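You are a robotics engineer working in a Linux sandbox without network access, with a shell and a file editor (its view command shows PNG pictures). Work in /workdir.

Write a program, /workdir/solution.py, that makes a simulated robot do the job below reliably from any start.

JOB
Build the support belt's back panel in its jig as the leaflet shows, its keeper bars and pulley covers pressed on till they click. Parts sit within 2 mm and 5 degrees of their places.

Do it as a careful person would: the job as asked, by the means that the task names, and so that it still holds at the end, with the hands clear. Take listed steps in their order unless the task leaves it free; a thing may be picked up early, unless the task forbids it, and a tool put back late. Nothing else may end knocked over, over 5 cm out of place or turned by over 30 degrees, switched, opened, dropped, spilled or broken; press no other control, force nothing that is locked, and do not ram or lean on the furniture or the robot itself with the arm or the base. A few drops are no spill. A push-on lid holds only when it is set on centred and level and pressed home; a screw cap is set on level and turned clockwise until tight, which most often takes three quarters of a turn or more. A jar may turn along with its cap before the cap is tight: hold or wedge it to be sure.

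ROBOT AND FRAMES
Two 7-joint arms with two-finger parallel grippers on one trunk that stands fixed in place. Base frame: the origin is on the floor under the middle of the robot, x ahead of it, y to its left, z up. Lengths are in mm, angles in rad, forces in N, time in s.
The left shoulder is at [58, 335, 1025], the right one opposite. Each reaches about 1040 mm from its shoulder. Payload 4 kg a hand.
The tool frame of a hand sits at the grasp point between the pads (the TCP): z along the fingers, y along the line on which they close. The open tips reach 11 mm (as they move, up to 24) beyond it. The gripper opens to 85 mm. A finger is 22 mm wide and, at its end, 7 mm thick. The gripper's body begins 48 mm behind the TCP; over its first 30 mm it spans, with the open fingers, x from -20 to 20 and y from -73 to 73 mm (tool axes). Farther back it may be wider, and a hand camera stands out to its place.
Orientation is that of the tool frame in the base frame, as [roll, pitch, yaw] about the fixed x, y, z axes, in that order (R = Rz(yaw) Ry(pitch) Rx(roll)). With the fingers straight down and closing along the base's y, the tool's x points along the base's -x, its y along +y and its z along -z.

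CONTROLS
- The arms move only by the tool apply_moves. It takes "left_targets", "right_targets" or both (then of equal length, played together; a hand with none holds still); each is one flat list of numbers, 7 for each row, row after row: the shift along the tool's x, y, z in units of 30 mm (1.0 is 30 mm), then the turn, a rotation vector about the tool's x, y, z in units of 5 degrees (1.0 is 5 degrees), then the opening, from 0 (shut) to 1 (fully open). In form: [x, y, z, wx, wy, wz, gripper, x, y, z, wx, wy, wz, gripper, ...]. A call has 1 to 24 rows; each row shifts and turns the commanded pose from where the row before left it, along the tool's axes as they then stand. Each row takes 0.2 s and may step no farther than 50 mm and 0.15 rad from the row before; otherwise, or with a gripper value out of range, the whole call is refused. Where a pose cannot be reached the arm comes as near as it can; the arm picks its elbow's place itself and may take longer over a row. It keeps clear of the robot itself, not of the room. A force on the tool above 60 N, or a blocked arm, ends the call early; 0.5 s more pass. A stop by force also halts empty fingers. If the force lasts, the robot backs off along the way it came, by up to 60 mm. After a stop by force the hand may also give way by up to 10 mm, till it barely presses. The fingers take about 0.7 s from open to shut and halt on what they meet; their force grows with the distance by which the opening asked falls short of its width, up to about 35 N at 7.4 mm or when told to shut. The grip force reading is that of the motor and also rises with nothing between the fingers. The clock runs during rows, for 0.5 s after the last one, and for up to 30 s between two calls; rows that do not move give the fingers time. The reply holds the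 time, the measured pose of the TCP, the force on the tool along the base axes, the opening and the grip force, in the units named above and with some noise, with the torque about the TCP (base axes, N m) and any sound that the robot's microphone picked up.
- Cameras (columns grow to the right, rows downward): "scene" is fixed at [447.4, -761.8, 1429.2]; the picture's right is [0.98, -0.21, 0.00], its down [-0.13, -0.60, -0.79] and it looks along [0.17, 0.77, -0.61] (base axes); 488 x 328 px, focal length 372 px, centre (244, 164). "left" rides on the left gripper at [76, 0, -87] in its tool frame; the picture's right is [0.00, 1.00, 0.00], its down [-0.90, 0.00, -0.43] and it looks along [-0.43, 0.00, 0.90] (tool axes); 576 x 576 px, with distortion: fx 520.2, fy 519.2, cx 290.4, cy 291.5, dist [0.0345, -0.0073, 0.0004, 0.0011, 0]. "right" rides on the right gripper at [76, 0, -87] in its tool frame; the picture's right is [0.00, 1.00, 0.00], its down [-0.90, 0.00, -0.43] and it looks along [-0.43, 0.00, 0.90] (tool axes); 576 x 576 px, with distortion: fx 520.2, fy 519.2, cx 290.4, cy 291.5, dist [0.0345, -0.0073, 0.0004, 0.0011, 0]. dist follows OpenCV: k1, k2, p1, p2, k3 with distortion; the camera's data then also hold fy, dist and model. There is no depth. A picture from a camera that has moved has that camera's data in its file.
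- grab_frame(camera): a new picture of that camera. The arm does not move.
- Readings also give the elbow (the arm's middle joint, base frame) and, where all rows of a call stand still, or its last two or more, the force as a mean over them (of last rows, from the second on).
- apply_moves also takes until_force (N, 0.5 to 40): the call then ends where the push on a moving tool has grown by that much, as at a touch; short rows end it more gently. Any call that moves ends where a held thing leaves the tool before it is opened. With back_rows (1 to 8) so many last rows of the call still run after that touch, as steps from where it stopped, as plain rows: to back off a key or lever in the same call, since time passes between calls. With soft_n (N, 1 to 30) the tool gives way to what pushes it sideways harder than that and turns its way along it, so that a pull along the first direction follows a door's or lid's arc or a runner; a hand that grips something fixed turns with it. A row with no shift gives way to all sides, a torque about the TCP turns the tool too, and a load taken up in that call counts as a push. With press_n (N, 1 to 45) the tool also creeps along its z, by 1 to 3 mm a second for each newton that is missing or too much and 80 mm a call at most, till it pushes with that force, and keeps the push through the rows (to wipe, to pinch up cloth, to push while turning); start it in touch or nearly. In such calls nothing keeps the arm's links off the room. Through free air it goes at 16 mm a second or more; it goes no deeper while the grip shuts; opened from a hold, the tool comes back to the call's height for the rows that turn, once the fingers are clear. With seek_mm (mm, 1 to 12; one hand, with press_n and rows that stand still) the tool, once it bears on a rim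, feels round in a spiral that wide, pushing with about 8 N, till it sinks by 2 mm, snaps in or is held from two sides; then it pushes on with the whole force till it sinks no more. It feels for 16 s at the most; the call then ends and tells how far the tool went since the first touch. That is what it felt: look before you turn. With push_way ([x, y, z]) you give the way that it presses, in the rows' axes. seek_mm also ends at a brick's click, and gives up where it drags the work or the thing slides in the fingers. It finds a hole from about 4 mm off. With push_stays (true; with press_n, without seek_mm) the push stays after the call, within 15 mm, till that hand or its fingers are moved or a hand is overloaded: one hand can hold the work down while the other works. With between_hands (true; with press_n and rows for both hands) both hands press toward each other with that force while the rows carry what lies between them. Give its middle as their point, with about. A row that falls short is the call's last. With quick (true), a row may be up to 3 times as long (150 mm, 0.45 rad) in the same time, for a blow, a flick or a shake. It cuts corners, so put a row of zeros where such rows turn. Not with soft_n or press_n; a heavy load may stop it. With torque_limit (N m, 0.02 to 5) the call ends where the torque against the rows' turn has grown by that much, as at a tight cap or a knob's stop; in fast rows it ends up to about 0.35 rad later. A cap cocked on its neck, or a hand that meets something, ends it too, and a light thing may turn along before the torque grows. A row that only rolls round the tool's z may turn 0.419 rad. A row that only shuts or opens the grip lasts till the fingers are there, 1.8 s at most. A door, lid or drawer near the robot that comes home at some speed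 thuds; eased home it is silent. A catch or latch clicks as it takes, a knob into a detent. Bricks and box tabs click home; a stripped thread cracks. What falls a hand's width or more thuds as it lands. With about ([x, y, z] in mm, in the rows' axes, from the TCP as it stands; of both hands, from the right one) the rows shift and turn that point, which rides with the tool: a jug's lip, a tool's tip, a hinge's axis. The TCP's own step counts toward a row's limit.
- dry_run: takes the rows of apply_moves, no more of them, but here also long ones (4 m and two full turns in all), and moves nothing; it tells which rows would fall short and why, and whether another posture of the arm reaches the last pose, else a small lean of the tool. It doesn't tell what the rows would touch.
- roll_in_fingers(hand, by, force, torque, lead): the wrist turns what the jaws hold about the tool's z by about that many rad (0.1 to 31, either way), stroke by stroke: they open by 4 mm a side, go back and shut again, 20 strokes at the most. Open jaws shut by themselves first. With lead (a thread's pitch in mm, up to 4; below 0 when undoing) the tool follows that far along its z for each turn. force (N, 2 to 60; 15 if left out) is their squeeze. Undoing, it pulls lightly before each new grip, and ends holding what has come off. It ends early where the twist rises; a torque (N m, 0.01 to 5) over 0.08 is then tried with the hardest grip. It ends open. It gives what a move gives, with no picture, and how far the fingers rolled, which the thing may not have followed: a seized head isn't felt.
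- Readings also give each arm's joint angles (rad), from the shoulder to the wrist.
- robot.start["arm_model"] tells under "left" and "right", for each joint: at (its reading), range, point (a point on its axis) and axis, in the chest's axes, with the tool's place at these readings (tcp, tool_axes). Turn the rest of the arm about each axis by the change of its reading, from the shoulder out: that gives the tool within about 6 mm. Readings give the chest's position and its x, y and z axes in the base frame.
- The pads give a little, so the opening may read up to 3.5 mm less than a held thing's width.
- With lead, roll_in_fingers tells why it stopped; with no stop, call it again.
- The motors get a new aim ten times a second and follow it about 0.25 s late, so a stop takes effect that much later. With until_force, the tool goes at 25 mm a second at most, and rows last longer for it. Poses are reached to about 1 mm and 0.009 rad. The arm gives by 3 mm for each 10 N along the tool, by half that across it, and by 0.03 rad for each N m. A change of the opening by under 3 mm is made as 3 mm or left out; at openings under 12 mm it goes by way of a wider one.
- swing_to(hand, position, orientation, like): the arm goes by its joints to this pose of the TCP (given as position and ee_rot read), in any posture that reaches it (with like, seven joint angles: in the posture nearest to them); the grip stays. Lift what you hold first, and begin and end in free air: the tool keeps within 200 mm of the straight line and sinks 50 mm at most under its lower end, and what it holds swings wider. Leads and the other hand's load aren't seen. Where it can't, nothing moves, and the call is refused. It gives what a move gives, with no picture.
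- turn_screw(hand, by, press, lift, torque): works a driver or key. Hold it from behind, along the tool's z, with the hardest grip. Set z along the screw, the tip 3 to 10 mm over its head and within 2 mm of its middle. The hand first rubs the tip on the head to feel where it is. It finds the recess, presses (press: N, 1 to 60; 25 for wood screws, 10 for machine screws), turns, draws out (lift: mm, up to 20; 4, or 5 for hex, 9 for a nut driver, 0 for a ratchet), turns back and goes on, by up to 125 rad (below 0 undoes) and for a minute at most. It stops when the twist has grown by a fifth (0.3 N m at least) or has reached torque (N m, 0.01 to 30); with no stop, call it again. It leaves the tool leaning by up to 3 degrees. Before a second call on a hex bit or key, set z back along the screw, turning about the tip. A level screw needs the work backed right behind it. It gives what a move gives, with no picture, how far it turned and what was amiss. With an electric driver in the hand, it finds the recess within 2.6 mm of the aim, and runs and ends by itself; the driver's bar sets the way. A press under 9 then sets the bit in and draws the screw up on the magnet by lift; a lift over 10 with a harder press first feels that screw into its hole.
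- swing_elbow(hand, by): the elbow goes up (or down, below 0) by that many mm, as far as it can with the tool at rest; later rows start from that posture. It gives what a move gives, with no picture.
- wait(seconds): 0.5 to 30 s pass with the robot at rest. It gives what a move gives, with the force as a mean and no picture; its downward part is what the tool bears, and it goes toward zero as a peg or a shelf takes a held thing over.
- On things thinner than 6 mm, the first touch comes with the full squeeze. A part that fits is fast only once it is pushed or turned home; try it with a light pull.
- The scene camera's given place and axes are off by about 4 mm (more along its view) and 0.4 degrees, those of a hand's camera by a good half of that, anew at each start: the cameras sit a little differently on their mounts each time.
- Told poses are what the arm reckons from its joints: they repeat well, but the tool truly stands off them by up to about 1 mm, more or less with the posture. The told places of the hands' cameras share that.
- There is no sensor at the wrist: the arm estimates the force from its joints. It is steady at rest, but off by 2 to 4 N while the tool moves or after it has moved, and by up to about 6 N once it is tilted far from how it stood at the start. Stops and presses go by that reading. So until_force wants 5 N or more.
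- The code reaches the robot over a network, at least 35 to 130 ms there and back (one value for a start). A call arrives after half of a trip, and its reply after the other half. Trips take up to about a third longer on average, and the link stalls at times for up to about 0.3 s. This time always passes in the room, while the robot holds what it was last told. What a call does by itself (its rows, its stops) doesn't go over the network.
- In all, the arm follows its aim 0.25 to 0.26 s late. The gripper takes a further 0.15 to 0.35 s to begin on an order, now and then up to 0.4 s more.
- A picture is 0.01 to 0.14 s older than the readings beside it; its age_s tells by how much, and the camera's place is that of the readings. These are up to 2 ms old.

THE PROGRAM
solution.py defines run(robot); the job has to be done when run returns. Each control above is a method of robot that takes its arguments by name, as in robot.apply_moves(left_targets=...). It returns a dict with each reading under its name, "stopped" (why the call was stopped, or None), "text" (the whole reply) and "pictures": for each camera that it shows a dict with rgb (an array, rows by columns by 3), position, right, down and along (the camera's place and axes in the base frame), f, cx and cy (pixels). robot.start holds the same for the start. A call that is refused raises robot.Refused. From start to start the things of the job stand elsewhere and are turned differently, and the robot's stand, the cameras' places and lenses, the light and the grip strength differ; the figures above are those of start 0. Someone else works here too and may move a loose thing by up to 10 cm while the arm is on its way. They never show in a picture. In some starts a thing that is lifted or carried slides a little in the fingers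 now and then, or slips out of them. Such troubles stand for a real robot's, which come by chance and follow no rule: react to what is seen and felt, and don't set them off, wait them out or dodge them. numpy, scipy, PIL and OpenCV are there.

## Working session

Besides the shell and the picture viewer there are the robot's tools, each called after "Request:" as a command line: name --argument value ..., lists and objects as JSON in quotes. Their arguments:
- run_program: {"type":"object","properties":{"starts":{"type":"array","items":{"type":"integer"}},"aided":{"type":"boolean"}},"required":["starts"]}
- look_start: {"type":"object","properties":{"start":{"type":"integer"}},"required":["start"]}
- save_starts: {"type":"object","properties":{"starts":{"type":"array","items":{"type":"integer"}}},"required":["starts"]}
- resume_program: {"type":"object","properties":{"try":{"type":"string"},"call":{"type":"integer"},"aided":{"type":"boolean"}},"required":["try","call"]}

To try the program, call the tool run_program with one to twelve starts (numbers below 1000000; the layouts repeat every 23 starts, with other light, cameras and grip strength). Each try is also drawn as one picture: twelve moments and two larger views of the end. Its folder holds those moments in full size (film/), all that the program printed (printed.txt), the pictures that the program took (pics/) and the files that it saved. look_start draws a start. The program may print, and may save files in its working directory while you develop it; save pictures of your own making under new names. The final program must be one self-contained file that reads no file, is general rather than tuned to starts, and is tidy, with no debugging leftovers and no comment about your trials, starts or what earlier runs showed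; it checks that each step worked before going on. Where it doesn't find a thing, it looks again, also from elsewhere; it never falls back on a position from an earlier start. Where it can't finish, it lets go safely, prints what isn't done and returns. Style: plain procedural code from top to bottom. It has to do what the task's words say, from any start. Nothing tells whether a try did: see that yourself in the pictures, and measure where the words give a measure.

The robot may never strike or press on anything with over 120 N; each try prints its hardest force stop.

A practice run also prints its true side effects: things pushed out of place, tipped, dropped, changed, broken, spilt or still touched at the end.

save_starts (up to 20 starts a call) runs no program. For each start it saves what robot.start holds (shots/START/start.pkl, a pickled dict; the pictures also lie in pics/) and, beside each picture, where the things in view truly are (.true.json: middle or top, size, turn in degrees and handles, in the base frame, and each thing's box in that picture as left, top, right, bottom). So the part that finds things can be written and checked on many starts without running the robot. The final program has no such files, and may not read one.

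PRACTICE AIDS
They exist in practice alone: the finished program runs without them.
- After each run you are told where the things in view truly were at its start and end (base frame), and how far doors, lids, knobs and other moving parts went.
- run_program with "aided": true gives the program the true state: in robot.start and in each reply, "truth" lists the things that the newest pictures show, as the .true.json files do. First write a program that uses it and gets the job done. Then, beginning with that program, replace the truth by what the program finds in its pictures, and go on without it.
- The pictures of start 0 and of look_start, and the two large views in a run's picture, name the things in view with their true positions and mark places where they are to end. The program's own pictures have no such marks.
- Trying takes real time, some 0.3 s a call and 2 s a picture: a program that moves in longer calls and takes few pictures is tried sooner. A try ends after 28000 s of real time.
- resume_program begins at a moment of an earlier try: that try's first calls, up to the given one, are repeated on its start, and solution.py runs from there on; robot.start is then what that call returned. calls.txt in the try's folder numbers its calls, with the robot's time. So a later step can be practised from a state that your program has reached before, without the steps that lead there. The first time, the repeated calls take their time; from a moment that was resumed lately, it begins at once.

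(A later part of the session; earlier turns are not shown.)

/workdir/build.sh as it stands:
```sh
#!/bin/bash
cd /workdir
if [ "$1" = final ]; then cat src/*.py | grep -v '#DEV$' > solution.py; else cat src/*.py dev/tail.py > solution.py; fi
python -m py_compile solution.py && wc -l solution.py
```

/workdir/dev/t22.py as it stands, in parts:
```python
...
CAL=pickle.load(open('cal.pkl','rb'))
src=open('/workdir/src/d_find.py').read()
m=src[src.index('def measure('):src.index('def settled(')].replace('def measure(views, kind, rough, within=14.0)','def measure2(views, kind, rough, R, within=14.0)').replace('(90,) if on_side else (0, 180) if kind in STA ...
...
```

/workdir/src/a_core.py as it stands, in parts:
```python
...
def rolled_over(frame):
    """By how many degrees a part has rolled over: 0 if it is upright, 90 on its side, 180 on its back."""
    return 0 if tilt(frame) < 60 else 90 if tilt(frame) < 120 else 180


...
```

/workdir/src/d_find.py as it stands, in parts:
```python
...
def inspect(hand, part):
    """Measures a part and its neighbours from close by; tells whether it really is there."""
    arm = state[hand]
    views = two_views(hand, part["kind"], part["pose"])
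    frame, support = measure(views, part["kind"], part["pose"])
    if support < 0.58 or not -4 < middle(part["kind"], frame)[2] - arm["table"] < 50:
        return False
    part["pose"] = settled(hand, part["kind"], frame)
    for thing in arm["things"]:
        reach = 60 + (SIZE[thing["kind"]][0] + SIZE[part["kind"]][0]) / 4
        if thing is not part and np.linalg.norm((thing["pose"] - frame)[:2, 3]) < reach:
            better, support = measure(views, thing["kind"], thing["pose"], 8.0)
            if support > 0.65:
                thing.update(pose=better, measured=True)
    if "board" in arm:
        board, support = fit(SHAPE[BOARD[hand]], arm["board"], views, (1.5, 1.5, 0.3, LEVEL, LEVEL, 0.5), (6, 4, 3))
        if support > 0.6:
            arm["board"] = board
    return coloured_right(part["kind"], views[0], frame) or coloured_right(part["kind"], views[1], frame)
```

```bash
cd /workdir && cat src/c_vision.py src/e_plan.py
```

```text
# ---------------------------------------------------------------- seeing

def camera(view):
    return view["told"] @ state[view["hand"]]["mount_error"]


def project(view, points):
    """Where points of the base frame show in a view, in pixels."""
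    local = apply(inverse(camera(view)), points)
    depth = np.maximum(local[..., 2], 5.0)
    x, y = np.clip(local[..., 0] / depth, -1.5, 1.5), np.clip(local[..., 1] / depth, -1.5, 1.5)
    k1, k2, p1, p2, k3 = view["dist"]
    r2 = x * x + y * y
    gain = 1 + r2 * (k1 + r2 * (k2 + r2 * k3))
    bent = x * gain + 2 * p1 * x * y + p2 * (r2 + 2 * x * x), y * gain + p1 * (r2 + 2 * y * y) + 2 * p2 * x * y
    return np.stack(bent, axis=-1) * view["focal"] + view["centre"]


def lookup(image, pixels, outside=None):
    pixels = np.asarray(pixels, np.float32)
    border = cv2.BORDER_REPLICATE if outside is None else cv2.BORDER_CONSTANT
    return cv2.remap(image, pixels[..., 0], pixels[..., 1], cv2.INTER_LINEAR, borderMode=border, borderValue=outside or 0)


def blot(view, mask, corners):
    """Clears the mask where a convex body shows."""
    hull = cv2.convexHull(np.round(project(view, corners)).astype(np.int32))
    cv2.fillConvexPoly(mask, hull, 0)


def finger_bodies(gap):
    """Corners of the pads and their links in the tool frame, as convex bodies."""
    tip, half = finger_length(gap), gap / 2
    pad = box_corners((-11, 11), (half, half + PAD_THICKNESS), (tip - 37.5, tip))
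    back = np.vstack([box_corners((-8, 8), (half + 4, half + 14), (tip - 8,)),
                      box_corners((-14, 14), (half + 4, half + 22), (tip - 45,))])
    link = np.vstack([box_corners((-19, 19), (half - 1, half + 24), (tip - 42,)),
                      box_corners((-19, 19), (4, 68), (-62,))])
    return [body * (1, sign, 1) for body in (pad, back, link) for sign in (1, -1)]


def make_view(hand, picture):
    tool = state[hand]["tool"]
    view = {"hand": hand, "tool": tool, "told": tool @ state[hand]["mount"],
            "focal": np.array([picture["f"], picture.get("fy", picture["f"])]),
            "centre": np.array([picture["cx"], picture["cy"]]), "dist": picture.get("dist", np.zeros(5)),
            "image": cv2.GaussianBlur(picture["rgb"].astype(np.float32), (0, 0), 0.8)}
    clear = np.ones(picture["rgb"].shape[:2], np.uint8)
    for body in finger_bodies(state[hand]["gap"]):
        blot(view, clear, apply(view["tool"], body))
    view["clear"] = cv2.erode(clear, np.ones((11, 11), np.uint8), borderValue=0)
    return view


def look(hand):
    return make_view(hand, state["robot"].grab_frame(camera=hand)["pictures"][hand])


def shown_edges(view, shape, frame):
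    """The edge points that face a view: their rows of the shape, their pixels, normals and tints."""
    sight = apply(inverse(frame), camera(view)[:3, 3]) - shape[:, AT]
    scale = view["focal"][0] / np.sum(sight * sight, axis=1)
    top_pixels = np.sum(sight * shape[:, TOP], axis=1) * scale * 20.0
    wall_pixels = np.sum(sight * shape[:, FLANK], axis=1) * scale * shape[:, WALL]
    pixels = project(view, apply(frame, shape[:, AT]))
    along = project(view, apply(frame, shape[:, AT] + 0.5 * np.cross(shape[:, TOP], shape[:, FLANK]))) - pixels
    away = np.where((top_pixels > 4)[:, None], shape[:, FLANK], shape[:, TOP])
    normals = unit(along[:, ::-1] * (1, -1))
    normals *= np.sign(np.sum((project(view, apply(frame, shape[:, AT] + 0.5 * away)) - pixels) * normals, axis=1))[:, None]
    tints = np.where((np.minimum(top_pixels, wall_pixels) > 6)[:, None], 0.0, shape[:, TINT])
    shown = (np.maximum(top_pixels, wall_pixels) > 4) & (lookup(view["clear"], pixels[None], outside=0)[0] > 0)
    return shape[shown], pixels[shown], normals[shown], tints[shown]


def edge_offsets(view, pixels, normals, tints, reach):
    """How far along its normal each edge shows in the picture, and how plainly, from 0 to 1."""
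    steps = np.arange(-reach - 1.5, reach + 1.6, 0.5)
    lines = pixels[:, None] + normals[:, None] * steps[:, None]
    aside = normals[:, None, ::-1] * (1, -1)
    colours = sum(lookup(view["image"], lines + aside * by) for by in (-1.5, 0, 1.5)) / 3
    fall = colours[:, :-2] - colours[:, 2:]
    slope = np.where(tints.any(axis=1)[:, None], np.einsum("nsc,nc->ns", fall, tints), np.linalg.norm(fall, axis=2) * 0.5)
    before, middle, after = slope[:, :-2], slope[:, 1:-1], slope[:, 2:]
    peak = np.where((middle >= before) & (middle > after), np.maximum(middle, 0), 0)
    rows, best = np.arange(len(pixels)), np.argmax(np.sqrt(peak) * np.exp(-(steps[2:-2] / reach) ** 2), axis=1)
    bend = np.minimum(before - 2 * middle + after, -1e-6)[rows, best]
    offsets = steps[2:-2][best] + 0.25 * np.clip((before - after)[rows, best] / bend, -1, 1)
    return offsets, peak[rows, best] ** 2 / (peak[rows, best] ** 2 + 3.0 ** 2)


def pixel_rates(view, frame, points, pixels, normals):
    """How the edges move along their normals as the thing, and as the camera, shifts and turns."""
    places = apply(frame, points)
    rates = np.stack([np.sum((project(view, places + 0.01 * axis) - pixels) * normals, axis=1) / 0.01
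                      for axis in np.eye(3)], axis=1)
    on_thing, on_camera = rates @ frame[:3, :3], rates @ camera(view)[:3, :3]
    seen = apply(inverse(camera(view)), places)
    return np.hstack([on_thing, np.cross(points, on_thing)]), -np.hstack([on_camera, np.cross(seen, on_camera)])


def twist_of(frame):
    return np.r_[frame[:3, 3], spin_vector(frame[:3, :3])]


def firmness(spread):
    """Weights for shifts and turns that are expected within so many mm and degrees."""
    return 1 / np.r_[spread[:3], np.radians(spread[3:])] ** 2


def fit(shape, guess, views, spread, reaches=(9, 6, 4, 2.5, 2), calibrate=False):
    """Lays a shape's edges onto the views; returns its pose and the share of its edges that show.

    `spread` tells how far off the guess may be. Each view may be a little off its told place, and
    with `calibrate` the camera's seat on the hand is found as well.
    """
    frame, arm = guess.copy(), state[views[0]["hand"]]
    views = [dict(view) for view in views]
    told = [view["told"] for view in views]
    mount = firmness((2.5, 2.5, 6, 0.4, 0.4, 0.4) if calibrate else (1e-4,) * 6)
    jitter = firmness((0.25, 0.25, 0.25, 0.03, 0.03, 0.03) if len(views) > 1 else (1e-4,) * 6)
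    prior = np.concatenate([firmness(spread), mount, *[jitter] * len(views)])
    support = 0.0
    for reach in reaches:
        blocks, offsets, plainness = [], [], []
        for index, view in enumerate(views):
            rows, pixels, normals, tints = shown_edges(view, shape, frame)
            if len(rows):
                block = np.zeros((len(rows), len(prior)))
                block[:, :6], block[:, 6:12] = pixel_rates(view, frame, rows[:, AT], pixels, normals)
                block[:, 12 + 6 * index:18 + 6 * index] = block[:, 6:12]
                found = edge_offsets(view, pixels, normals, tints, reach)
                blocks.append(block), offsets.append(found[0]), plainness.append(found[1])
        if sum(map(len, blocks)) < 15:
            return frame, 0.0
        rates, offsets, plainness = np.vstack(blocks), np.concatenate(offsets), np.concatenate(plainness)
        drift = np.concatenate([twist_of(inverse(guess) @ frame), twist_of(arm["mount_error"]) * calibrate,
                                *[twist_of(inverse(start) @ view["told"]) for start, view in zip(told, views)]])
        change = np.zeros(len(prior))
        for leeway in reach * np.array([1.0, 0.6, 0.4, 0.3, 0.3]):
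            weights = plainness / (1 + ((offsets - rates @ change) / leeway) ** 2) ** 2 / (0.4 * reach) ** 2
            change = np.linalg.solve((rates.T * weights) @ rates + np.diag(prior), rates.T @ (weights * offsets) - prior * drift)
        nudges = [pose(part[:3], spin(part[3:])) for part in change.reshape(-1, 6)]
        frame = frame @ nudges[0]
        if calibrate:
            arm["mount_error"] = arm["mount_error"] @ nudges[1]
        for view, nudge in zip(views, nudges[2:]):
            view["told"] = view["told"] @ nudge
        support = np.mean(plainness * np.exp(-((offsets - rates @ change) / 1.2) ** 2))
    return frame, support


def edge_strengths(view, grid, height, tint, cell):
    """For 24 directions, how plainly an edge shows near each point of a level grid, from 0 to 255."""
    pixels = project(view, np.dstack([*grid, np.full(grid[0].shape, height)]))
    blur = 0.5 * cell * view["focal"][0] / (camera(view)[2, 3] - height)
    level = lookup(cv2.GaussianBlur(view["image"], (0, 0), blur), pixels)
    level = (level @ np.array(tint, np.float32))[..., None] if any(tint) else level * np.float32(0.5)
    fall_x, fall_y = (-slope for slope in np.gradient(level, axis=(0, 1)))
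    total = np.sum(fall_x ** 2 + fall_y ** 2, axis=2) + 3.5 ** 2
    hidden = lookup(view["clear"], pixels, outside=0) == 0
    strengths = []
    for angle in np.radians(np.arange(0, 360, 15)):
        fall = fall_x * np.float32(np.cos(angle)) + fall_y * np.float32(np.sin(angle))
        share = np.sum((np.maximum(fall, 0) if any(tint) else fall) ** 2, axis=2) / total
        strength = cv2.dilate((255 * share ** 2).astype(np.uint8), np.ones((2, 2), np.uint8))
        strengths.append(np.where(hidden, np.uint8(60), strength))
    return strengths


def propose(view, shape, resting, count, headings=(-90, 90), near=None, within=330.0):
    """The likeliest poses of a shape that lies on a level face as `resting` does, best first."""
    points = apply(resting, shape[:, AT])
    top, flank = shape[:, TOP] @ resting[:3, :3].T, shape[:, FLANK] @ resting[:3, :3].T
    upper = np.flatnonzero(np.maximum(top[:, 2], flank[:, 2]) > 0.7)
    upper = upper[np.linspace(0, len(upper) - 1, min(len(upper), 90)).astype(int)]
    normals = np.where((top[:, 2] > 0.7)[:, None], flank, top)[upper]
    points, tints = points[upper], [tuple(tint) for tint in shape[upper, TINT]]
    radius = np.linalg.norm(points[:, :2], axis=1).max()
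    cell = max(radius / 55, 1.0)
    if near is None:
        eye = camera(view)
        near = eye[:3, 3] + eye[:3, 2] * (resting[2, 3] - eye[2, 3]) / eye[2, 2]
    inner, border = int(within / cell), int(radius / cell) + 2
    steps = np.arange(-inner - border, inner + border + 1) * cell
    grid = np.meshgrid(near[0] + steps, near[1] + steps, indexing="ij")
    lowest = points[:, 2].min()
    layers = [(lowest + 4 * round((z - lowest) / 4), tint) for z, tint in zip(points[:, 2], tints)]
    strengths = {layer: edge_strengths(view, grid, *layer, cell) for layer in set(layers)}
    size = 2 * inner + 1
    best, best_heading = np.zeros((size, size), np.uint16), np.zeros((size, size))
    for heading in np.arange(*headings, np.degrees(1.6 * cell / radius)):
        rotation = turn("z", heading)
        corners = np.round(points @ rotation.T / cell).astype(int) + border
        directions = np.round(bearing((normals @ rotation.T).T) / 15).astype(int) % 24
        score = np.zeros((size, size), np.uint16)
        for (i, j, _), direction, layer in zip(corners, directions, layers):
            score += strengths[layer][direction][i:i + size, j:j + size]
        best_heading[score > best] = heading
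        best = np.maximum(best, score)
    found = []
    for _ in range(count):
        i, j = np.unravel_index(np.argmax(best), best.shape)
        place = near[0] + (i - inner) * cell, near[1] + (j - inner) * cell, 0
        found.append((pose(place, turn("z", best_heading[i, j])) @ resting, best[i, j] / 255 / len(points)))
        cv2.ellipse(best, (int(j), int(i)), (int(0.6 * radius / cell) + 6, int(10 / cell) + 2), 90 - best_heading[i, j], 0, 360, 0, -1)
    return found


# ---------------------------------------------------------------- planning grips

MAP_CORNER = np.array([380.0, -700.0])
MAP_SIZE = (720, 1400)             # cells of 1 mm
CARRY = 50.0                       # the height over the table at which parts are carried


def height_map(hand, but=None):
    """How high the bench is at each place: table, board, jig, what is mounted, loose things, leaflet."""
    arm = state[hand]
    heights = np.full(MAP_SIZE, arm["table"], np.float32)
    placed = [("jig", arm["jig"])] + [(kind, arm["jig"] @ seat) for kind, seat in state["done"]]
    placed += [(thing["kind"], thing["pose"]) for thing in arm["things"] if thing is not but]
    if "board" in arm:
        placed.append((BOARD[hand], arm["board"]))
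    bodies = [apply(frame, body) for kind, frame in placed for body in bodies_of(kind)]
    x, y, z = arm["jig"][:3, 3]
    bodies += [box_corners((x + 112 + back, 1100), (y - 290, y + 290), (z + 2.2 * back + 10,)) for back in range(0, 130, 5)]
    for body in sorted(bodies, key=lambda corners: corners[:, 2].max()):
        hull = cv2.convexHull(np.round(8 * (body[:, :2] - MAP_CORNER)[:, ::-1]).astype(np.int32))
        cv2.fillConvexPoly(heights, hull, float(body[:, 2].max()), shift=3)
    return cv2.dilate(heights, np.ones((3, 3), np.uint8))


def heights_at(heights, points):
    cells = np.clip(np.round(points[..., :2] - MAP_CORNER).astype(int), 0, np.array(MAP_SIZE) - 1)
    return heights[cells[..., 0], cells[..., 1]]


def clearance(heights, points):
    return np.min(points[:, 2] - heights_at(heights, points))


@functools.lru_cache(maxsize=None)
def hand_points(*gaps):
    """Points on the outside of the hand in the tool frame, with the fingers at each of the gaps."""
    points = [(x, y, z) for x, y, z in box_corners((-20, 0, 20), (-68, -45, 45, 68), (-55,))]
    points += [(x, y, z) for x, y, z in box_corners((-45, 0, 45), (-45, 0, 45), (-110, -300))]
    points += [(x, y, z) for x, y, z in box_corners((60, 100), (-25, 25), (-72,))]
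    for gap in gaps:
        tip, half = finger_length(gap), gap / 2
        finger = [(x, half + out, tip) for x in np.linspace(-11, 11, 9) for out in (0, 3.5, PAD_THICKNESS)]
        finger += [(x, half + out, tip - up) for x in (-11, 11) for out in (0, PAD_THICKNESS) for up in range(4, 38, 4)]
        finger += [(x * wide, half + out, tip - up) for x in (-1, 0, 1)
                   for wide, out, up in ((7, 12, 8), (8, 14, 14), (10, 17, 24), (14, 24, 42))]
        points += finger + [(x, -y, z) for x, y, z in finger]
    return np.array(points, float)


def hand_fits(hand, heights, tool, gaps, room=1.0):
    """Whether the hand can stand there, and above there, without touching anything."""
    return (np.linalg.norm(wrist(tool) - SHOULDER[hand]) < REACH and clearance(heights, apply(tool, hand_points(*gaps))) > room
            and reachable(hand, tool) and reachable(hand, shifted(tool, 30 * UP)))


def grip_pose(kind, heading, lean, roll, offset, top, depth, width):
    """A tool pose on a part that lies along x: the pads reach `depth` below its top at `offset`.

    A bar is taken with the pads' low corners; a round pulley needs their middle.
    """
    axes = turn("z", heading) @ turn("x", roll) @ leaning(0, lean)
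    tip = finger_length(width)
    touch = axes @ ((-2.5 if kind == "pulley" else -7) * np.clip(lean / 20, -1, 1), 0, tip)
    lowest = min((axes @ (x, 0, tip))[2] for x in (-PAD_HALF_WIDTH, PAD_HALF_WIDTH))
    aside = turn("z", heading) @ (offset, np.tan(np.radians(roll)) * depth / 2, 0)
    return pose((aside[0] - touch[0], aside[1] - touch[1], top - depth - lowest), axes)


def seat_ways(hand, kind, seat, held, heights):
    """The cheapest way to bring a part so held onto its seat: its cost and its pose in the jig's frame."""
    length, width, height = SIZE[kind]
    front = apply(inverse(state[hand]["mount"]) @ held, (np.sign(held[0, 0]) * length / 2, 0, height / 2))
    if abs(front[1] / front[2]) > 0.5:
        return np.inf, None
    best = np.inf, None
    for roll in range(0, 17, 2) if kind == "keeper bar" else (0,):
        for heading in range(0, 360, 15) if kind == "pulley" else (0, 180):
            for sign in (1, -1) if roll else (1,):
                lift = width / 2 * np.sin(np.radians(roll))
                way = seat @ pose((0, 0, lift), turn("z", heading) @ turn("x", sign * roll))
                tool = state[hand]["jig"] @ way @ inverse(held)
                if hand_fits(hand, heights, tool, (width, width + 6), 0.3):
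                    cost = roll / 2.5 + abs(wrapped(bearing(tool[:3, 0]) - outward(hand, tool[:3, 3]))) / 200
                    best = min(best, (cost, way), key=lambda entry: entry[0])
        if best[1] is not None:
            break
    return best


@functools.lru_cache(maxsize=None)
def grip_choices(kind, over):
    """The grips that may be tried on a part that has rolled over by so much, cheapest first.

    Each is its cost, the tool's lean along the part, the offset from its middle, the pads' depth, the
    roll about the part, the skew by which the pads turn it as they shut, and their room on each side.
    """
    length, width, height = SIZE[kind]
    reach = 0 if kind == "pulley" or over else 16 if kind in STAYS else length / 2 - 16
    offsets = (-32, 32, -40, 40) if over == 180 else np.arange(-(reach // 8), reach // 8 + 1) * 8
    deepest = 8 if kind in STAYS else 6 if over else height - 1.5
    slants = {(sign * roll, 0) for sign in (1, -1) for roll in (0, 4, 8, 13, 18, 24, 30, 36) if roll < 10 or kind not in STAYS}
    slants |= {(0, sign * skew) for sign in (1, -1) for skew in (15, 30, 42) if kind in CLICKS and not over}
    return sorted((abs(lean - (5 if over else 27)) / 12 + abs(offset) / (length / 6) + less / 1.5 + abs(roll) / 3 + abs(skew) / 10
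                   + (6 - room) / 2 + slip_cost(kind, lean, skew, deepest - less), lean, offset, deepest - less, roll, skew, room)
                  for lean in range(-30, 51, 5) for offset in offsets for less in (0, 1.5, 3)
                  for roll, skew in slants for room in (6, 4, 2.5))


def slip_cost(kind, lean, skew, depth):
    """The cost of a grip in which a pad meets the part with its sloping end, and so may climb over it."""
    lean, skew = np.radians([abs(lean), abs(skew)])
    if kind == "pulley":
        return 10.0 * (depth - 8.5 * np.sin(lean) < 2)
    sloping = 2 * PAD_HALF_WIDTH * np.sin(lean) > depth - 1.5
    return 20 * (np.sin(skew) / np.tan(lean)) ** 2 if sloping else 0.0


def slides_freely(kind, heights, frames):
    """Whether a part can go through these poses without running into anything."""
    length, width, _ = SIZE[kind]
    underside = box_corners(np.linspace(-length / 2, length / 2, 24), np.linspace(-width / 2, width / 2, 5), (0,))
    room = [clearance(heights, apply(frame, underside * (0.7 if kind == "pulley" else 1))) for frame in frames]
    return min(room) > min(room[0], 0) - 2


def plan_grip(hand, kind, frame, seat, heights, worst=np.inf):
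    """The best grip on a part. One that cannot serve for mounting it serves to lay it down elsewhere."""
    _, width, height = SIZE[kind]
    over, level = rolled_over(frame), np.eye(4)
    if over == 180:
        level = pose((0, 0, height), turn("x", 180))
    elif over:
        up = np.sign(frame[2, 1])
        pinch, height, width = (arch(0) - STRIP / 2, width, STRIP) if kind in STAYS else (height / 2, width, height)
        level = pose((0, -up * height / 2, pinch), turn("x", -90 * up))
    seat_costs, best = {}, {"cost": worst}
    for cost, lean, offset, depth, roll, skew, room in grip_choices(kind, over):
        if cost >= best["cost"]:
            break
        top = height if kind not in STAYS or over == 90 else height + STRIP - arch(offset) if over else arch(offset) + 0.5
        rolled, skewed = np.radians([abs(roll), abs(skew)])
        gap = round(width * np.cos(rolled) / np.cos(skewed) + depth * np.sin(rolled) + 2 * PAD_HALF_WIDTH * np.tan(skewed) + 2 * room)
        for heading in range(0, 360, 15) if kind == "pulley" else (0, 180):
            pivot = turn("z", heading) @ (offset, 0, 0)
            turns = [pose(pivot - turn("z", by) @ pivot, turn("z", by)) for by in (0, skew / 2, skew)]
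            tool = frame @ turns[-1] @ level @ grip_pose(kind, heading, lean, roll, offset, top, depth, width)
            if tool[2, 2] > -0.55 or not hand_fits(hand, heights, tool, (width, gap)):
                continue
            if not hand_fits(hand, heights, shifted(tool, 8 * way_out(tool)), (gap,)):
                continue
            if skew and not slides_freely(kind, heights, [frame @ change for change in turns]):
                continue
            if (lean, offset, depth) not in seat_costs:
                square = inverse(grip_pose(kind, 0, lean, 0, offset, top, depth, width))
                seat_costs[lean, offset, depth] = seat_ways(hand, kind, seat, square, heights)[0] if lean >= 15 else np.inf
            direct = not over and abs(roll) <= 4 and seat_costs[lean, offset, depth] < 6.4
            twist = abs(wrapped(bearing(tool[:3, 0]) - outward(hand, tool[:3, 3])))
            total = cost + (seat_costs[lean, offset, depth] if direct else 7.0) + twist / 200 + abs(tool[2, 1]) * 2
            if total < best["cost"]:
                best = {"cost": total, "tool": tool, "turn": turns[-1], "gap": gap, "width": width, "direct": direct}
    return best if "tool" in best else None


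def plan_drag(hand, part, seat):
    """Where to press on a part that cannot be gripped, and the way to draw it so that it can be."""
    kind, frame = part["kind"], part["pose"]
    _, width, height = SIZE[kind]
    heights, (low, high) = height_map(hand, but=part), bench_corners(hand)
    tops = {0: (0, 0, height), 90: (0, np.sign(frame[2, 1]) * width / 2, height * 0.7), 180: (0, 0, height - STRIP)}
    top = apply(frame, tops[rolled_over(frame)])
    ahead = outward(hand, top)
    tool = fingertip_pose(hand, top, ahead + wrapped(bearing(frame[:3, 0]) - ahead, 180) * (kind in STAYS))
    for worst, distance, heading in itertools.product((4, 12, 20), (20, 35, 55, 80), range(0, 360, 30)):
        way = distance * turn("z", heading)[:, 0]
        end = (top + way)[:2]
        if (np.all(end > np.minimum(low + (20, -40), top[:2])) and np.all(end < np.maximum(high + 40, top[:2]))
                and slides_freely(kind, heights, [shifted(frame, way * share) for share in np.linspace(0, 1, 9)])
                and all(hand_fits(hand, heights, shifted(tool, way * share), (0,), -1.0) for share in (0, 0.5, 1))
                and plan_grip(hand, kind, shifted(frame, way * 0.75), seat, heights, worst)):
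            return tool, way
    return None


def way_out(tool):
    """The most upward direction along the pads."""
    return unit(UP - tool[2, 1] * tool[:3, 1])


def bench_corners(hand):
    """The lowest and highest x and y of the jig and the hand's board: between them there is table."""
    arm = state[hand]
    known = [apply(arm["jig"], bodies_of("jig")[0])]
    known += [apply(arm["board"], bodies_of(BOARD[hand])[0])] if "board" in arm else []
    return np.vstack(known).min(axis=0)[:2], np.vstack(known).max(axis=0)[:2]


def free_places(hand, kind, heights):
    """Level places on the hand's side, among the jig and the board, with room for a part and the fingers."""
    arm = state[hand]
    length, width, _ = SIZE[kind]
    low, high = bench_corners(hand)
    spots = np.array(list(itertools.product(np.arange(low[0], arm["jig"][0, 3], 8), np.arange(low[1], high[1], 8))))
    spots = spots[SIDE[hand] * (spots[:, 1] - arm["jig"][1, 3]) > 0]
    around = box_corners(np.linspace(-length / 2 - 4, length / 2 + 4, 24), np.linspace(-width / 2 - 14, width / 2 + 14, 9), (0,))
    places = []
    for heading in range(0, 180, 30):
        points = spots[:, None] + (around @ turn("z", heading).T)[:, :2]
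        levels = heights_at(heights, points)
        free = np.all((points > low) & (points < high), axis=(1, 2)) & (np.ptp(levels, axis=1) < 0.5) & (levels[:, 0] < arm["table"] + 9)
        places += [pose((*spot, level), turn("z", heading)) for spot, level in zip(spots[free], levels[free, 0])]
    return places


def plan_rest(hand):
    """A tool pose that lays the held part as flat as it can on a free, level place within easy reach."""
    arm = state[hand]
    kind, held, width = arm["held"]["kind"], arm["held"]["pose"], arm["held"]["width"]
    heights = height_map(hand)
    corners = np.vstack(bodies_of(kind))
    here = arm["tool"] @ held
    places = free_places(hand, kind, heights)
    places.sort(key=lambda place: np.linalg.norm((place - here)[:2, 3]) + abs(place[0, 3] - 630))
    toppling = np.degrees(np.arctan2(SIZE[kind][1], 0.9 * SIZE[kind][2]))
    slants = [180] if rolled_over(here) == 180 else np.linspace(0, toppling - 10, 6)
    for most, slant in itertools.product((1, 3, 6, 12, 20), slants):
        for place, flip, sign in itertools.product(places[::len(places) // 150 + 1], (0, 180), (1, -1) if slant else (1,)):
            frame = place @ pose(rotation=turn("z", flip) @ turn("x", sign * slant))
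            tool = shifted(frame @ inverse(held), (place[2, 3] + 0.8 - apply(frame, corners)[:, 2].min()) * UP)
            if tool[2, 2] < -0.35 and reachable(hand, tool, 20):
                drop = max(1.0 - clearance(heights, apply(tool, hand_points(width, width + 10))), 0)
                if drop < most:
                    return shifted(tool, drop * UP)
    raise Setback(f"there is no free place to lay a {kind} down")


def fingertip_pose(hand, point, heading=None):
    """The tool pose at which the lowest edge of the shut fingers is at the point."""
    for lean in range(15, 50, 5):
        axes = leaning(outward(hand, point) if heading is None else heading, lean)
        tool = pose(point - axes @ (-PAD_HALF_WIDTH, 0, finger_length(0)), axes)
        if reachable(hand, tool, 25):
            break
    return tool
```

```bash
cd /workdir && cat src/f_handle.py src/g_job.py dev/tail.py
```

```text
# ---------------------------------------------------------------- handling parts

def rise(hand, to=CARRY + 30):
    """Lifts the TCP straight up to a height over the table."""
    arm = state[hand]
    for _ in range(3):
        if arm["tool"][2, 3] < arm["table"] + to - 3:
            move(hand, shifted(arm["aim"], UP * (arm["table"] + to - arm["aim"][2, 3])), step=15)


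def press_down(hand, force, rows):
    """Pushes down with so many newtons; the way leans toward the shoulder, as the arm gives outward."""
    arm = state[hand]
    way = -UP - 0.25 * turn("z", outward(hand, arm["aim"][:3, 3]))[:, 0]
    return move(hand, rest=rows, press_n=force, push_way=[float(v) for v in unit(way) @ arm["aim"][:3, :3]])


def feel_height(hand, point):
    """The height at which the shut fingers touch what lies at about that point."""
    arm = state[hand]
    tool = fingertip_pose(hand, point)
    move(hand, shifted(tool, 35 * UP), gap=0)
    move(hand, shifted(tool, 6 * UP), step=15)
    touch = move(hand, shifted(tool, -7 * UP), step=1.5, rest=0, until_force=6)
    log("touch", apply(arm["tool"], (-PAD_HALF_WIDTH, 0, finger_length(0)))[2] - point[2], arm["force"])  #DEV
    if touch["stopped"]:
        press_down(hand, 8, 3)
        follow_readings(hand, 1.0)
    height = apply(arm["tool"], (-PAD_HALF_WIDTH, 0, finger_length(0)))[2]
    log("pressed", height - point[2], height - 14, arm["force"])  #DEV
    rise(hand)
    if not touch["stopped"]:
        raise Setback("the shell was not felt where it was seen")
    return height


def calibrate(hand):
    """Finds the jig and feels its height; several views of it tell how the camera sits on the hand."""
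    arm, side = state[hand], SIDE[hand]
    arm["mount_error"] = np.eye(4)
    move(hand, gap=FULL_GAP)
    jig, view = find_jig(hand, BENCH_MIDDLE, BENCH_MIDDLE[2] + np.arange(-45, 46, 15))
    views, ahead = [view], outward(hand, jig[:3, 3])
    for aside, distance, heading, lean in (((0, 0), 300, 0, 25), ((0, 50), 230, -55, 28), ((0, 0), 260, 0, 50),
                                           ((0, 50), 230, 55, 28), ((-30, 50), 230, 0, 12)):
        target = jig[:3, 3] + (aside[0], side * aside[1], 13)
        move(hand, viewpoint(hand, target, distance, ahead + side * heading, lean))
        views.append(look(hand))
    jig, support = fit(SHAPE["jig"], jig, views, (10, 10, 20, LEVEL, LEVEL, 3), (14, 10, 7, 5, 4, 3, 2, 2), calibrate=True)
    log("calibrate", hand, jig[:3, 3], support, twist_of(arm["mount_error"]))  #DEV
    if support < 0.72:
        raise Setback("the views of the jig did not agree")
    arm["table"] = jig[2, 3]
    arm["table"] = jig[2, 3] = feel_height(hand, apply(jig, (0, side * 30, 14))) - 14
    arm["jig"] = fit(SHAPE["jig"], jig, views, (2, 2, 0.1, LEVEL, LEVEL, 1), (5, 4, 3, 2, 2), calibrate=True)[0]
    log("calibrate", hand, arm["jig"][:3, 3], twist_of(arm["mount_error"]))  #DEV


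def squared(kind, held):
    """A part's pose in the tool frame once the pads have turned it square to them and centred it."""
    centre = middle(kind, held)
    if kind == "pulley":
        held = held @ pose(rotation=turn("z", bearing(held[1, :2]) - 90))
    axes = spin(swing(held[:3, 1], np.array([0, np.sign(held[1, 1]), 0]))) @ held[:3, :3]
    return pose(centre * (1, 0, 1) - axes[:, 2] * SIZE[kind][2] / 2, axes)


def check_hold(hand):
    arm = state[hand]
    if arm["gap"] < arm["held"]["width"] - min(3.5, arm["held"]["width"] * 0.7):
        raise Setback(f"the {arm['held']['kind']} is not between the fingers")


def take(hand, part, grip):
    """Grips a part, after a last look that it still lies as it did, and lifts it."""
    arm, kind = state[hand], part["kind"]
    out = 8 * way_out(grip["tool"])
    above = shifted(grip["tool"], out + 25 * UP)
    move(hand, above, gap=grip["gap"])
    if not arrived(hand, above):
        move(hand, shifted(arm["aim"], 60 * UP))
        park(hand)
        move(hand, shifted(above, 60 * UP), above)
    if not arrived(hand, above):
        raise Setback(f"the arm does not reach the {kind}")
    frame, support = fit(shape_of(kind, part["pose"]), part["pose"], [look(hand)], (1.5, 1.5, 0.3, 0.5, 0.3, 1), (12, 8, 5, 3))
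    change = twist_of(inverse(part["pose"]) @ frame)
    log("hover", change[:3], np.degrees(change[3:]), support)  #DEV
    if support < 0.25 or np.linalg.norm(change[:3]) > 3.5:
        raise Setback(f"the {kind} no longer lies where it did")
    nudge = (frame[:3, 3] - part["pose"][:3, 3]) * (1, 1, 0)
    frame, tool = shifted(part["pose"], nudge), shifted(grip["tool"], nudge)
    move(hand, shifted(tool, out + 6 * UP), step=15, rest=0)
    move(hand, shifted(tool, out), tool, step=3, until_force=7)
    if arm["tool"][2, 3] > tool[2, 3] + 2.5:
        raise Setback(f"the fingers met something beside the {kind}")
    move(hand, gap=0, rest=3)
    held = inverse(arm["tool"]) @ frame @ grip["turn"]
    arm["held"] = {"kind": kind, "width": grip["width"], "pose": squared(kind, held) if grip["direct"] else held}
    arm["things"] = [thing for thing in arm["things"] if thing is not part]
    log("gripped", arm["gap"], arm["tool"][:3, 3] - tool[:3, 3], arm["force"])  #DEV
    check_hold(hand)
    if arm["gap"] > grip["width"] + 5:
        raise Setback(f"the fingers hold something other than the {kind}")
    lowest = apply(frame, np.vstack(bodies_of(kind)))[:, 2].min()
    move(hand, shifted(arm["aim"], UP * (arm["table"] + CARRY - lowest)), step=10)
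    check_hold(hand)


def carry(hand, goal):
    """Carries the held part to a tool pose, turning it and crossing over well short of the leaflet."""
    arm = state[hand]
    bend = [shifted(end, (min(arm["jig"][0, 3] - 20 - end[0, 3], 0), 0, 0)) for end in (arm["aim"], goal)]
    move(hand, *bend, goal, step=25)
    check_hold(hand)
    if not arrived(hand, goal) or abs(arm["joints"][6]) > 2.9:
        log("DETOUR", arm["joints"])  #DEV
        park(hand)
        move(hand, shifted(bend[1], 60 * UP), bend[1], goal, step=25)
        check_hold(hand)
    if not arrived(hand, goal):
        raise Setback(f"the arm does not reach the place for the {arm['held']['kind']}")


def drag(hand, tool, way):
    """Presses on a part with the shut fingers and draws it along the bench."""
    arm = state[hand]
    move(hand, shifted(tool, 35 * UP), gap=0)
    move(hand, shifted(tool, 9 * UP), step=15, rest=0)
    if move(hand, shifted(tool, -4 * UP), step=1.5, rest=0, until_force=6)["stopped"]:
        move(hand, shifted(arm["aim"], way), step=2.5, press_n=6, push_way=(-UP @ arm["aim"][:3, :3]).tolist())
        follow_readings(hand, 1.0)
    rise(hand)


def let_go(hand, room=6.0):
    """Opens the fingers a little and draws them up and away."""
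    arm = state[hand]
    move(hand, gap=max(arm["gap"], 6) + room, rest=3)
    arm["held"] = None
    move(hand, shifted(arm["aim"], 18 * way_out(arm["aim"])), step=6, rest=0)
    rise(hand)


def lay_down(hand):
    """Lays the held part on a free place, from where it can be gripped better; returns that place."""
    arm = state[hand]
    tool = plan_rest(hand)
    place = (tool @ arm["held"]["pose"])[:3, 3]
    log("lay down", place, tilt(tool @ arm["held"]["pose"]))  #DEV
    carry(hand, shifted(tool, UP * (arm["table"] + CARRY - place[2])))
    move(hand, shifted(tool, 14 * UP), step=15, rest=0)
    move(hand, tool, step=2.5, until_force=6)
    let_go(hand, 9.0)
    return place


def hand_over():
    """Turns a stay that the left hand took on its back: the right hand takes it over from the other side."""
    left, right = state["left"], state["right"]
    kind, width = left["held"]["kind"], left["held"]["width"]
    rise("left", 200)
    move("left", pose((560, 25, left["table"] + 260), turn("x", -90) @ leaning(0, 10)), step=25)
    check_hold("left")
    frame = left["tool"] @ left["held"]["pose"]
    tool = max((frame @ grip_pose(kind, heading, 25, 0, 0, arch(0) + 0.5, 8, width) for heading in (0, 180)),
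               key=lambda tool: tool[0, 0])
    move("right", shifted(tool, 90 * frame[:3, 2]), gap=width + 20)
    move("right", shifted(tool, 20 * frame[:3, 2]), tool, step=5, until_force=7)
    if arrived("right", tool):
        move("right", gap=0, rest=3)
    log("hand over", right["gap"], right["tool"][:3, 3] - tool[:3, 3], right["force"], left["force"], right["joints"], left["joints"])  #DEV
    taken = abs(right["gap"] - width) < 3
    giver = "left" if taken else "right"
    if taken:
        right["held"] = dict(left["held"], pose=squared(kind, inverse(right["tool"]) @ frame))
        left["held"], state["working"] = None, "right"
    move(giver, gap=width + 20, rest=3)
    move(giver, state[giver]["aim"] @ pose((0, 0, -90)), step=15)
    park(giver)
    if not taken:
        raise Setback(f"the {kind} could not be handed over")


def see_held(view):
    """Measures how the part sits in the fingers; tells whether it shows.

    One view tells height and slope only roughly, so these are changed only where the part has plainly slid.
    """
    held = state[view["hand"]]["held"]
    kind, guess = held["kind"], view["tool"] @ held["pose"]
    starts = [guess @ pose((slide, 0, sink), turn("y", slope))
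              for slide, sink, slope in itertools.product((0, 4, -4, 9, -9), (0, -3), (0, 7, -7))]
    frame, support = max((fit(SHAPE[kind], start, [view], (3, 0.8, 2, 2, 5, 0.5)) for start in starts), key=lambda entry: entry[1])
    change = inverse(guess) @ frame
    slid = kind != "pulley" and (abs(change[2, 3]) > 3.2 or abs(change[2, 0]) > np.radians(5))
    if not slid:
        frame = fit(SHAPE[kind], guess @ pose((*change[:2, 3], 0)), [view], (2, 0.8, 0.05, LEVEL, LEVEL, 0.4), (4, 3, 2))[0]
    log("held", twist_of(inverse(guess) @ frame)[:3], np.degrees(twist_of(inverse(guess) @ frame)[3:]), support, "loose z %.1f pitch %.1f" % (change[2, 3], -np.degrees(change[2, 0])), "SLID" * bool(slid))  #DEV
    if support > 0.5:
        held["pose"] = inverse(view["tool"]) @ frame
    return support > 0.5


def aim_at_seat(hand, seat, spread):
    """Looks at the held part and the shell together; returns the tool pose that seats it, or None."""
    arm = state[hand]
    view = look(hand)
    if not see_held(view):
        return None
    before = arm["jig"]  #DEV
    if shell_in([view], spread) is None:
        refind_jig(hand)
        raise Setback("the jig has been moved")
    log("shell", arm["jig"][:3, 3], bearing(arm["jig"][:3, 0]), arm["jig"][:3, 3] - before[:3, 3])  #DEV
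    return seating_pose(hand, seat)


def seating_pose(hand, seat):
    arm = state[hand]
    way = seat_ways(hand, arm["held"]["kind"], seat, arm["held"]["pose"], height_map(hand))[1]
    return None if way is None else arm["jig"] @ way @ inverse(arm["held"]["pose"])


def insert(hand, seat):
    """Brings the held part into its slot or onto its posts or pins; False if this grip will not do."""
    arm = state[hand]
    kind = arm["held"]["kind"]
    entry = ENTRY[kind] - seat[2, 3]
    tool = seating_pose(hand, seat)
    if tool is None:
        return False
    carry(hand, shifted(tool, (CARRY - seat[2, 3]) * UP))
    tool = aim_at_seat(hand, seat, 2.5)
    for attempt in range(8):
        if tool is None:
            break
        move(hand, shifted(tool, (entry + 3) * UP), step=6, until_force=8)
        check_hold(hand)
        tool = aim_at_seat(hand, seat, 1.0)
        if tool is None:
            break
        aside = min(attempt // 2, 2) * 0.35 * turn("z", 137 * attempt)[:, 0]
        move(hand, shifted(tool, aside + (entry + 1.5) * UP), shifted(tool, aside - 0.5 * UP), step=1.5, until_force=6)
        check_hold(hand)
        short = arm["tool"][2, 3] - tool[2, 3]
        log("insert", kind, attempt, "short %.1f" % short, (arm["tool"] - tool)[:2, 3], arm["force"])  #DEV
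        if np.linalg.norm((arm["tool"] - tool)[:2, 3]) < 4 and short < (1.2 + 0.45 * attempt if kind in STAYS else entry - 2.8):
            return True
    rise(hand)
    return False


def press_home(hand, kind, seat):
    """Presses on a keeper bar or a cover with the shut fingers until it clicks."""
    arm = state[hand]
    length, _, height = SIZE[kind]
    for along, force in ((0, 22), (0, 34), (0, 45), (0.36, 45), (-0.36, 45), (0, 45)):
        if state["clicked"]:
            break
        tool = fingertip_pose(hand, apply(arm["jig"] @ seat, (along * length if kind != "cover" else along * 30, 0, height)))
        if np.linalg.norm(tool[:3, 3] - arm["aim"][:3, 3]) > 6:
            rise(hand, 75)
            move(hand, shifted(tool, 22 * UP), gap=0)
            move(hand, shifted(tool, 9 * UP), step=15, rest=0)
            move(hand, shifted(tool, -2 * UP), step=2, rest=0, until_force=6)
        log("press from %.1f" % (arm["tool"][2, 3] - tool[2, 3]), state["clicked"])  #DEV
        if not state["clicked"]:
            press_down(hand, force, 6)
            follow_readings(hand, 1.0)
        log("pressed", along, force, arm["tool"][:3, 3] - tool[:3, 3], arm["force"], state["clicked"])  #DEV
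    rise(hand)


def is_seated(hand, kind, seat):
    """Whether a part is seen, from two sides, to sit in its place."""
    arm = state[hand]
    views = two_views(hand, kind, arm["jig"] @ seat)
    if shell_in(views) is None:
        refind_jig(hand)
        views = two_views(hand, kind, arm["jig"] @ seat)
        shell_in(views)
    place = arm["jig"] @ seat
    frame, support = fit(SHAPE[kind], place, views, (2, 2, 3, 5, 3, 2))
    length, width, height = SIZE[kind]
    corners = box_corners((-length / 2, length / 2), (-width / 2, width / 2), (height,))
    if kind == "pulley":
        frame = frame @ pose(rotation=turn("z", bearing(place[:3, 0]) - bearing(frame[:3, 0])))
    errors = apply(inverse(place) @ frame, corners) - corners
    log("misfit", kind, errors.mean(axis=0), np.abs(errors).max(axis=0), support)  #DEV
    return support > 0.5 and np.abs(errors[:, :2].mean(axis=0)).max() < 1.8 and errors[:, 2].max() < (2.5 if kind in STAYS else 4.5)


# ---------------------------------------------------------------- the work

MOST_GOES = 12                     # at one step


def find_and_plan(hand, kind, seat, first_look):
    """Searches for a loose part of a kind, from one place after another; returns it and a grip on it."""
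    arm = state[hand]
    asides = [(-30, 305), (-30, 120), (110, 330), (-160, 330), (-30, 480), (-160, 100), (-30, -80)]
    places = [arm["jig"][:3, 3] + (x, y * SIDE[hand], 8) for x, y in asides]
    for place in ([] if first_look is None else [np.r_[first_look[:2], places[0][2]]]) + places:
        parts = [thing for thing in survey(hand, place) if thing["kind"] == kind]
        log("survey", place, [(t["kind"], t["pose"][:3, 3].round(), round(t["score"], 2)) for t in arm["things"]])  #DEV
        if first_look is None:
            parts.sort(key=lambda part: (part["score"] < 0.62, rolled_over(part["pose"]), part["pose"][0, 3]))
        else:
            parts.sort(key=lambda part: np.linalg.norm(part["pose"][:2, 3] - first_look[:2]))
        for part in parts:
            if not inspect(hand, part):
                log("not confirmed", part["pose"][:3, 3])  #DEV
                continue
            part = uppermost(hand, part)
            grip = plan_grip(hand, part["kind"], part["pose"], seat, height_map(hand, but=part))
            log("part", part["pose"][:3, 3], bearing(part["pose"][:3, 0]), tilt(part["pose"]), grip and (grip["cost"], grip["direct"], grip["gap"], (inverse(part["pose"]) @ grip["tool"])[:3, 2:].T.ravel()))  #DEV
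            if grip:
                return part, grip
            pull = plan_drag(hand, part, seat)
            log("DRAG", pull and pull[1])  #DEV
            if pull:
                return part, {"drag": pull}
    raise Setback(f"no {kind} was found that can be gripped")


def recover(hand):
    """After a setback: lays down what is still held, and lifts the hand clear."""
    arm = state[hand]
    if arm["held"] and abs(arm["gap"] - arm["held"]["width"]) < min(4, 0.7 * arm["held"]["width"]):
        rise(hand)
        try:
            return lay_down(hand)
        except Setback:
            move(hand, shifted(arm["aim"], -80 * UP), step=3, until_force=6)
    place = arm["tool"][:3, 3]
    let_go(hand)
    return place


def review(hand):
    """Looks over the stays or pulleys that nothing holds down yet; one that is off its seat is to be done again."""
    arm = state[hand]
    clicked = [seat for kind, seat in state["done"] if kind in CLICKS and kind in KINDS[hand]]
    loose = [(kind, seat) for kind, seat in state["done"] if kind in KINDS[hand] and kind not in CLICKS
             and not any(kind in STAYS or abs(seat[1, 3] - lid[1, 3]) < 1 for lid in clicked)]
    if not loose:
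        return
    move(hand, viewpoint(hand, arm["jig"][:3, 3], 340, 0), gap=FULL_GAP)
    view = look(hand)
    found = shell_in([view], 3.0) is not None
    for kind, seat in loose:
        place = arm["jig"] @ seat
        frame, support = fit(SHAPE[kind], place, [view], (1.5, 1.5, 0.3, 0.3, 0.3, 0.5), (4, 3, 2))
        log("review", kind, found, (frame - place)[:2, 3], support)  #DEV
        if not (found and support > 0.65 and np.linalg.norm((frame - place)[:2, 3]) < 1.6 or is_seated(hand, kind, seat)):
            print(f"A {kind} has left its seat.")
            log("REDO", kind)  #DEV
            state["done"] = [step for step in state["done"] if step[1] is not seat]


def mount(kind, seat):
    """One go at putting a part in its place. Where it only gets the part nearer to that, it notes where it lies."""
    hand = state["working"]
    part, grip = find_and_plan(hand, kind, seat, state.pop("last_seen", None))
    if "drag" in grip:
        drag(hand, *grip["drag"])
        state["last_seen"] = part["pose"][:3, 3] + grip["drag"][1]
        return
    take(hand, part, grip)
    ready = grip["direct"] and part["kind"] == kind
    if rolled_over(part["pose"]) == 180:
        hand_over()
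        hand, ready = "right", True
    state["clicked"] = False
    if not (ready and insert(hand, seat)):
        state["last_seen"] = lay_down(hand)
        return
    let_go(hand)
    if kind in CLICKS:
        press_home(hand, kind, seat)
    if is_seated(hand, kind, seat) and (state["clicked"] or kind not in CLICKS):
        state["done"].append((kind, seat))
    else:
        print(f"The {kind} does not sit right; taking it again.")
        state["last_seen"] = apply(state[hand]["jig"], seat[:3, 3])


def persist(step, hand):
    """Runs a step in which a hand gets its bearings, again after a setback."""
    for _ in range(3):
        try:
            return step(hand)
        except Setback as setback:
            print(f"Trying again: {setback}.")
            log("SETBACK", setback)  #DEV
    raise Setback(f"the {hand} hand could not get its bearings")


def steps_left():
    return [(kind, seat) for kind, seat in STEPS if not any(seat is other for _, other in state["done"])]


def build():
    """Works through the leaflet's steps in their order, with several goes at each."""
    for hand in SIDE:
        park(hand)
    persist(calibrate, "right")
    park("right")
    persist(calibrate, "left")
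    state["working"], most_done, goes = "left", 0, 0
    while steps_left():
        kind, seat = steps_left()[0]
        hand = "left" if kind in KINDS["left"] else "right"
        if hand != state["working"]:
            park(state["working"])
            state["working"] = hand
            persist(refind_jig, hand)
        goes = 1 if len(state["done"]) > most_done else goes + 1
        most_done = max(most_done, len(state["done"]))
        if goes > MOST_GOES:
            raise Setback(f"a {kind} could not be mounted")
        if goes == 1: log("=====", kind, seat[:3, 3])  #DEV
        try:
            if kind in CLICKS or goes > 2:
                review(hand)
            mount(*steps_left()[0])
        except Setback as setback:
            print(f"Trying again: {setback}.")
            log("SETBACK", setback)  #DEV
            state["last_seen"] = recover(state["working"])


def run(robot):
    wake(robot)
    try:
        build()
    except (Setback, robot.Refused) as reason:
        print(f"Stopping: {reason}.")
    for hand in SIDE:
        state[hand]["aim"] = state[hand]["tool"].copy()
        if state[hand]["held"]:
            recover(hand)
        park(hand)
    missing = [kind for kind, _ in steps_left()]
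    print("Not mounted: " + ", ".join(missing) + "." if missing else "The back panel is built.")


# DEV ONLY
import pickle, traceback
np.set_printoptions(precision=2, suppress=True, linewidth=250)
LOG, META, TRACE = [], [], []
def fmt(a):
    if isinstance(a, (float, np.floating)): return "%.2f" % a
    if isinstance(a, (list, tuple)): return "(" + " ".join(fmt(v) for v in a) + ")"
    return str(a)
def log(*a): LOG.append("%6.1f #%d " % (state.get("clock") or 0, len(META)) + " ".join(fmt(v) for v in a))
_make_view = make_view
def make_view(hand, picture):
    p = dict(picture); p["png"] = cv2.imencode(".png", p.pop("rgb"))[1]
    a = state[hand]
    META.append(dict(hand=hand, pic=p, tool=a["tool"], gap=a["gap"], held=a["held"] and dict(a["held"]), jig=a.get("jig"), table=a.get("table"),
                     posture=a.get("posture"), mount=a["mount"], mount_error=a["mount_error"], done=len(state["done"]), things=[dict(t) for t in a["things"]], board=a.get("board")))
    return _make_view(hand, picture)
_run = run
def run(robot):
    try: _run(robot)
    except Exception: LOG.append(traceback.format_exc()); print(traceback.format_exc()[-400:])
    open("log.txt", "w").write("\n".join(LOG) + "\n")
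    pickle.dump(META, open("meta.pkl", "wb")); pickle.dump(TRACE, open("trace.pkl", "wb"))
```

```bash
cd /workdir && cat dev/t8.py && python3 - <<'E'
import re
p='src/d_find.py'
s=open(p).read()
s=s.replace('''            if support > 0.65:
                thing.update(pose=better, measured=True)''','''            if support > (0.8 if rolled_over(better) == 180 else 0.65):
                thing.update(pose=better, measured=True)''')
open(p,'w').write(s)
E
./build.sh && cd dev && time python3 t8.py 58
```

```text
from env import *
CAL=pickle.load(open('cal.pkl','rb'))
import env
QUEUE=[]
env.move=lambda *a,**k:None
env.look=lambda h:mv(QUEUE.pop(0))
for n in [int(a) for a in sys.argv[1:]] or range(46,69):
    M=begin(n)
    for h in SIDE:
        arm=state[h]; arm['mount_error'],J,_=CAL[n,h]; arm['jig']=upright(J); arm['table']=J[2,3]; off=J[:3,3]-[*truths(M)['jig'][0]['centre'][:2],740]
        tgt=J[:3,3]+(-30,SIDE[h]*305,8); things=[]; t0=time.process_time()
        for i in (1,0):
            QUEUE[:]=[get(M,h,f'survey{i}')]; things+=survey(h,tgt)
        ts=(time.process_time()-t0)/2
        al=sorted(things,key=lambda t:-t['score']); things=[]
        for t in al:
            if not any(overlap(t,o) for o in things): things.append(t)
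        t=get(M,h,'survey1')['truth']; used=set(); out=[]
        for i,k in enumerate(t):
            ms=[m for m in M if m['hand']==h and m['tag'].startswith(f'close {i} ')]
            if not ms: continue
            kind=KIND[k['name']]; c=[x for x in things if x['kind']==kind and np.linalg.norm(middle(kind,x['pose'])[:2]-k['centre'][:2])<12]
            if not c: print(n,'MISSED',k); continue
            part=c[0]; used.add(id(part)); QUEUE[:]=ms; t0=time.process_time()
            arm["things"]=things; ok=inspect(h,part); d=middle(kind,part['pose'])-off-k['centre']; t1=time.process_time()
            if not ok or np.linalg.norm(d)>2.5 or abs(tilt(part['pose'])-k['tilt'])>5: print(n,'BAD',kind,ok,d,'%.0f'%tilt(part['pose']),k['tilt'])
            out.append((part,k))
        for x in things:
            if id(x) not in used: print(n,'EXTRA',x['kind'],x['pose'][:3,3],'%.2f tilt %.0f'%(x['score'],tilt(x['pose'])))
        if 'board' not in arm: print(n,'NO BOARD')
        things=[p for p,k in out]
        for part,k in out:
            kind=part['kind']; idx=[i for i,s in enumerate(STEPS) if s[0]==kind][0]; state['done']=STEPS[:idx]
            rest=[x for x in things if KINDS[h].index(x['kind'])>=KINDS[h].index(kind)]
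            t0=time.process_time(); arm["things"]=rest; p=plan_grip(h,kind,part['pose'],STEPS[idx][1],height_map(h,but=part)); dt=time.process_time()-t0
            if p is None: d=plan_drag(h,part,STEPS[idx][1]); print(n,'NO GRIP',kind,k['centre'],k['tilt'],'%.1fs'%dt,'drag',d and d[1],'%.1fs'%(time.process_time()-t0)); continue
            G=inverse(part['pose']@p['turn'])@p['tool']; msg='skew %.0f '%bearing(p['turn'][:3,0])
            if not p['direct']:
                arm['held']=dict(kind=kind,pose=inverse(G),width=p['width']); arm['tool']=p['tool']; t0=time.process_time()
                arm["things"]=[x for x in rest if x is not part]
                try: R=plan_rest(h)@inverse(G); msg+='rest %s tilt %.0f %.1fs'%(R[:3,3],tilt(R),time.process_time()-t0)
                except Setback as e: msg=str(e)
                arm['held']=None
            if p['cost']>3.5: print(n,kind,k['centre'],k['tilt'],'cost %.1f'%p['cost'],p['direct'],'gap',p['gap'],'at',G[:3,3],'z',G[:3,2],'%.1fs'%dt,msg)
        state['done']=[]
print(ts)
1584 solution.py
58 keeper bar [774.0, 358.0, 752.0] 0 cost 6.3 True gap 30 at [ 8.1  -1.45 29.  ] z [-0.57  0.06 -0.82] 2.1s skew 0 
58 keeper bar [816.0, 259.0, 752.0] 0 cost 11.6 False gap 31 at [ 3.85  3.03 29.25] z [-0.42 -0.13 -0.9 ] 4.3s skew 0 rest [632.47 255.07 747.57] tilt 0 0.1s
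1.4931745949999993
real	0m26.661s
user	0m26.402s
sys	0m0.496s
```

```bash
cd /workdir/dev && nproc && (for g in "46 47 48 49 50 51" "52 53 54 55 56 57" "59 60 61 62 63" "64 65 66 67 68"; do python3 t8.py $g > /tmp/t8_${g:0:2}.txt 2>&1 & done; wait); cat /tmp/t8_*.txt | grep -E "BAD|MISSED|EXTRA|NO |Error|Trace"; cat /tmp/t8_*.txt | wc -l
```

```text
2
59 EXTRA wide stay [635.78 247.44 747.84] 0.51 tilt 0
60 BAD pulley True [-1.24  1.66  1.65] 38 37
68 EXTRA narrow stay [744.09  62.23 732.16] 0.56 tilt 32
47
```

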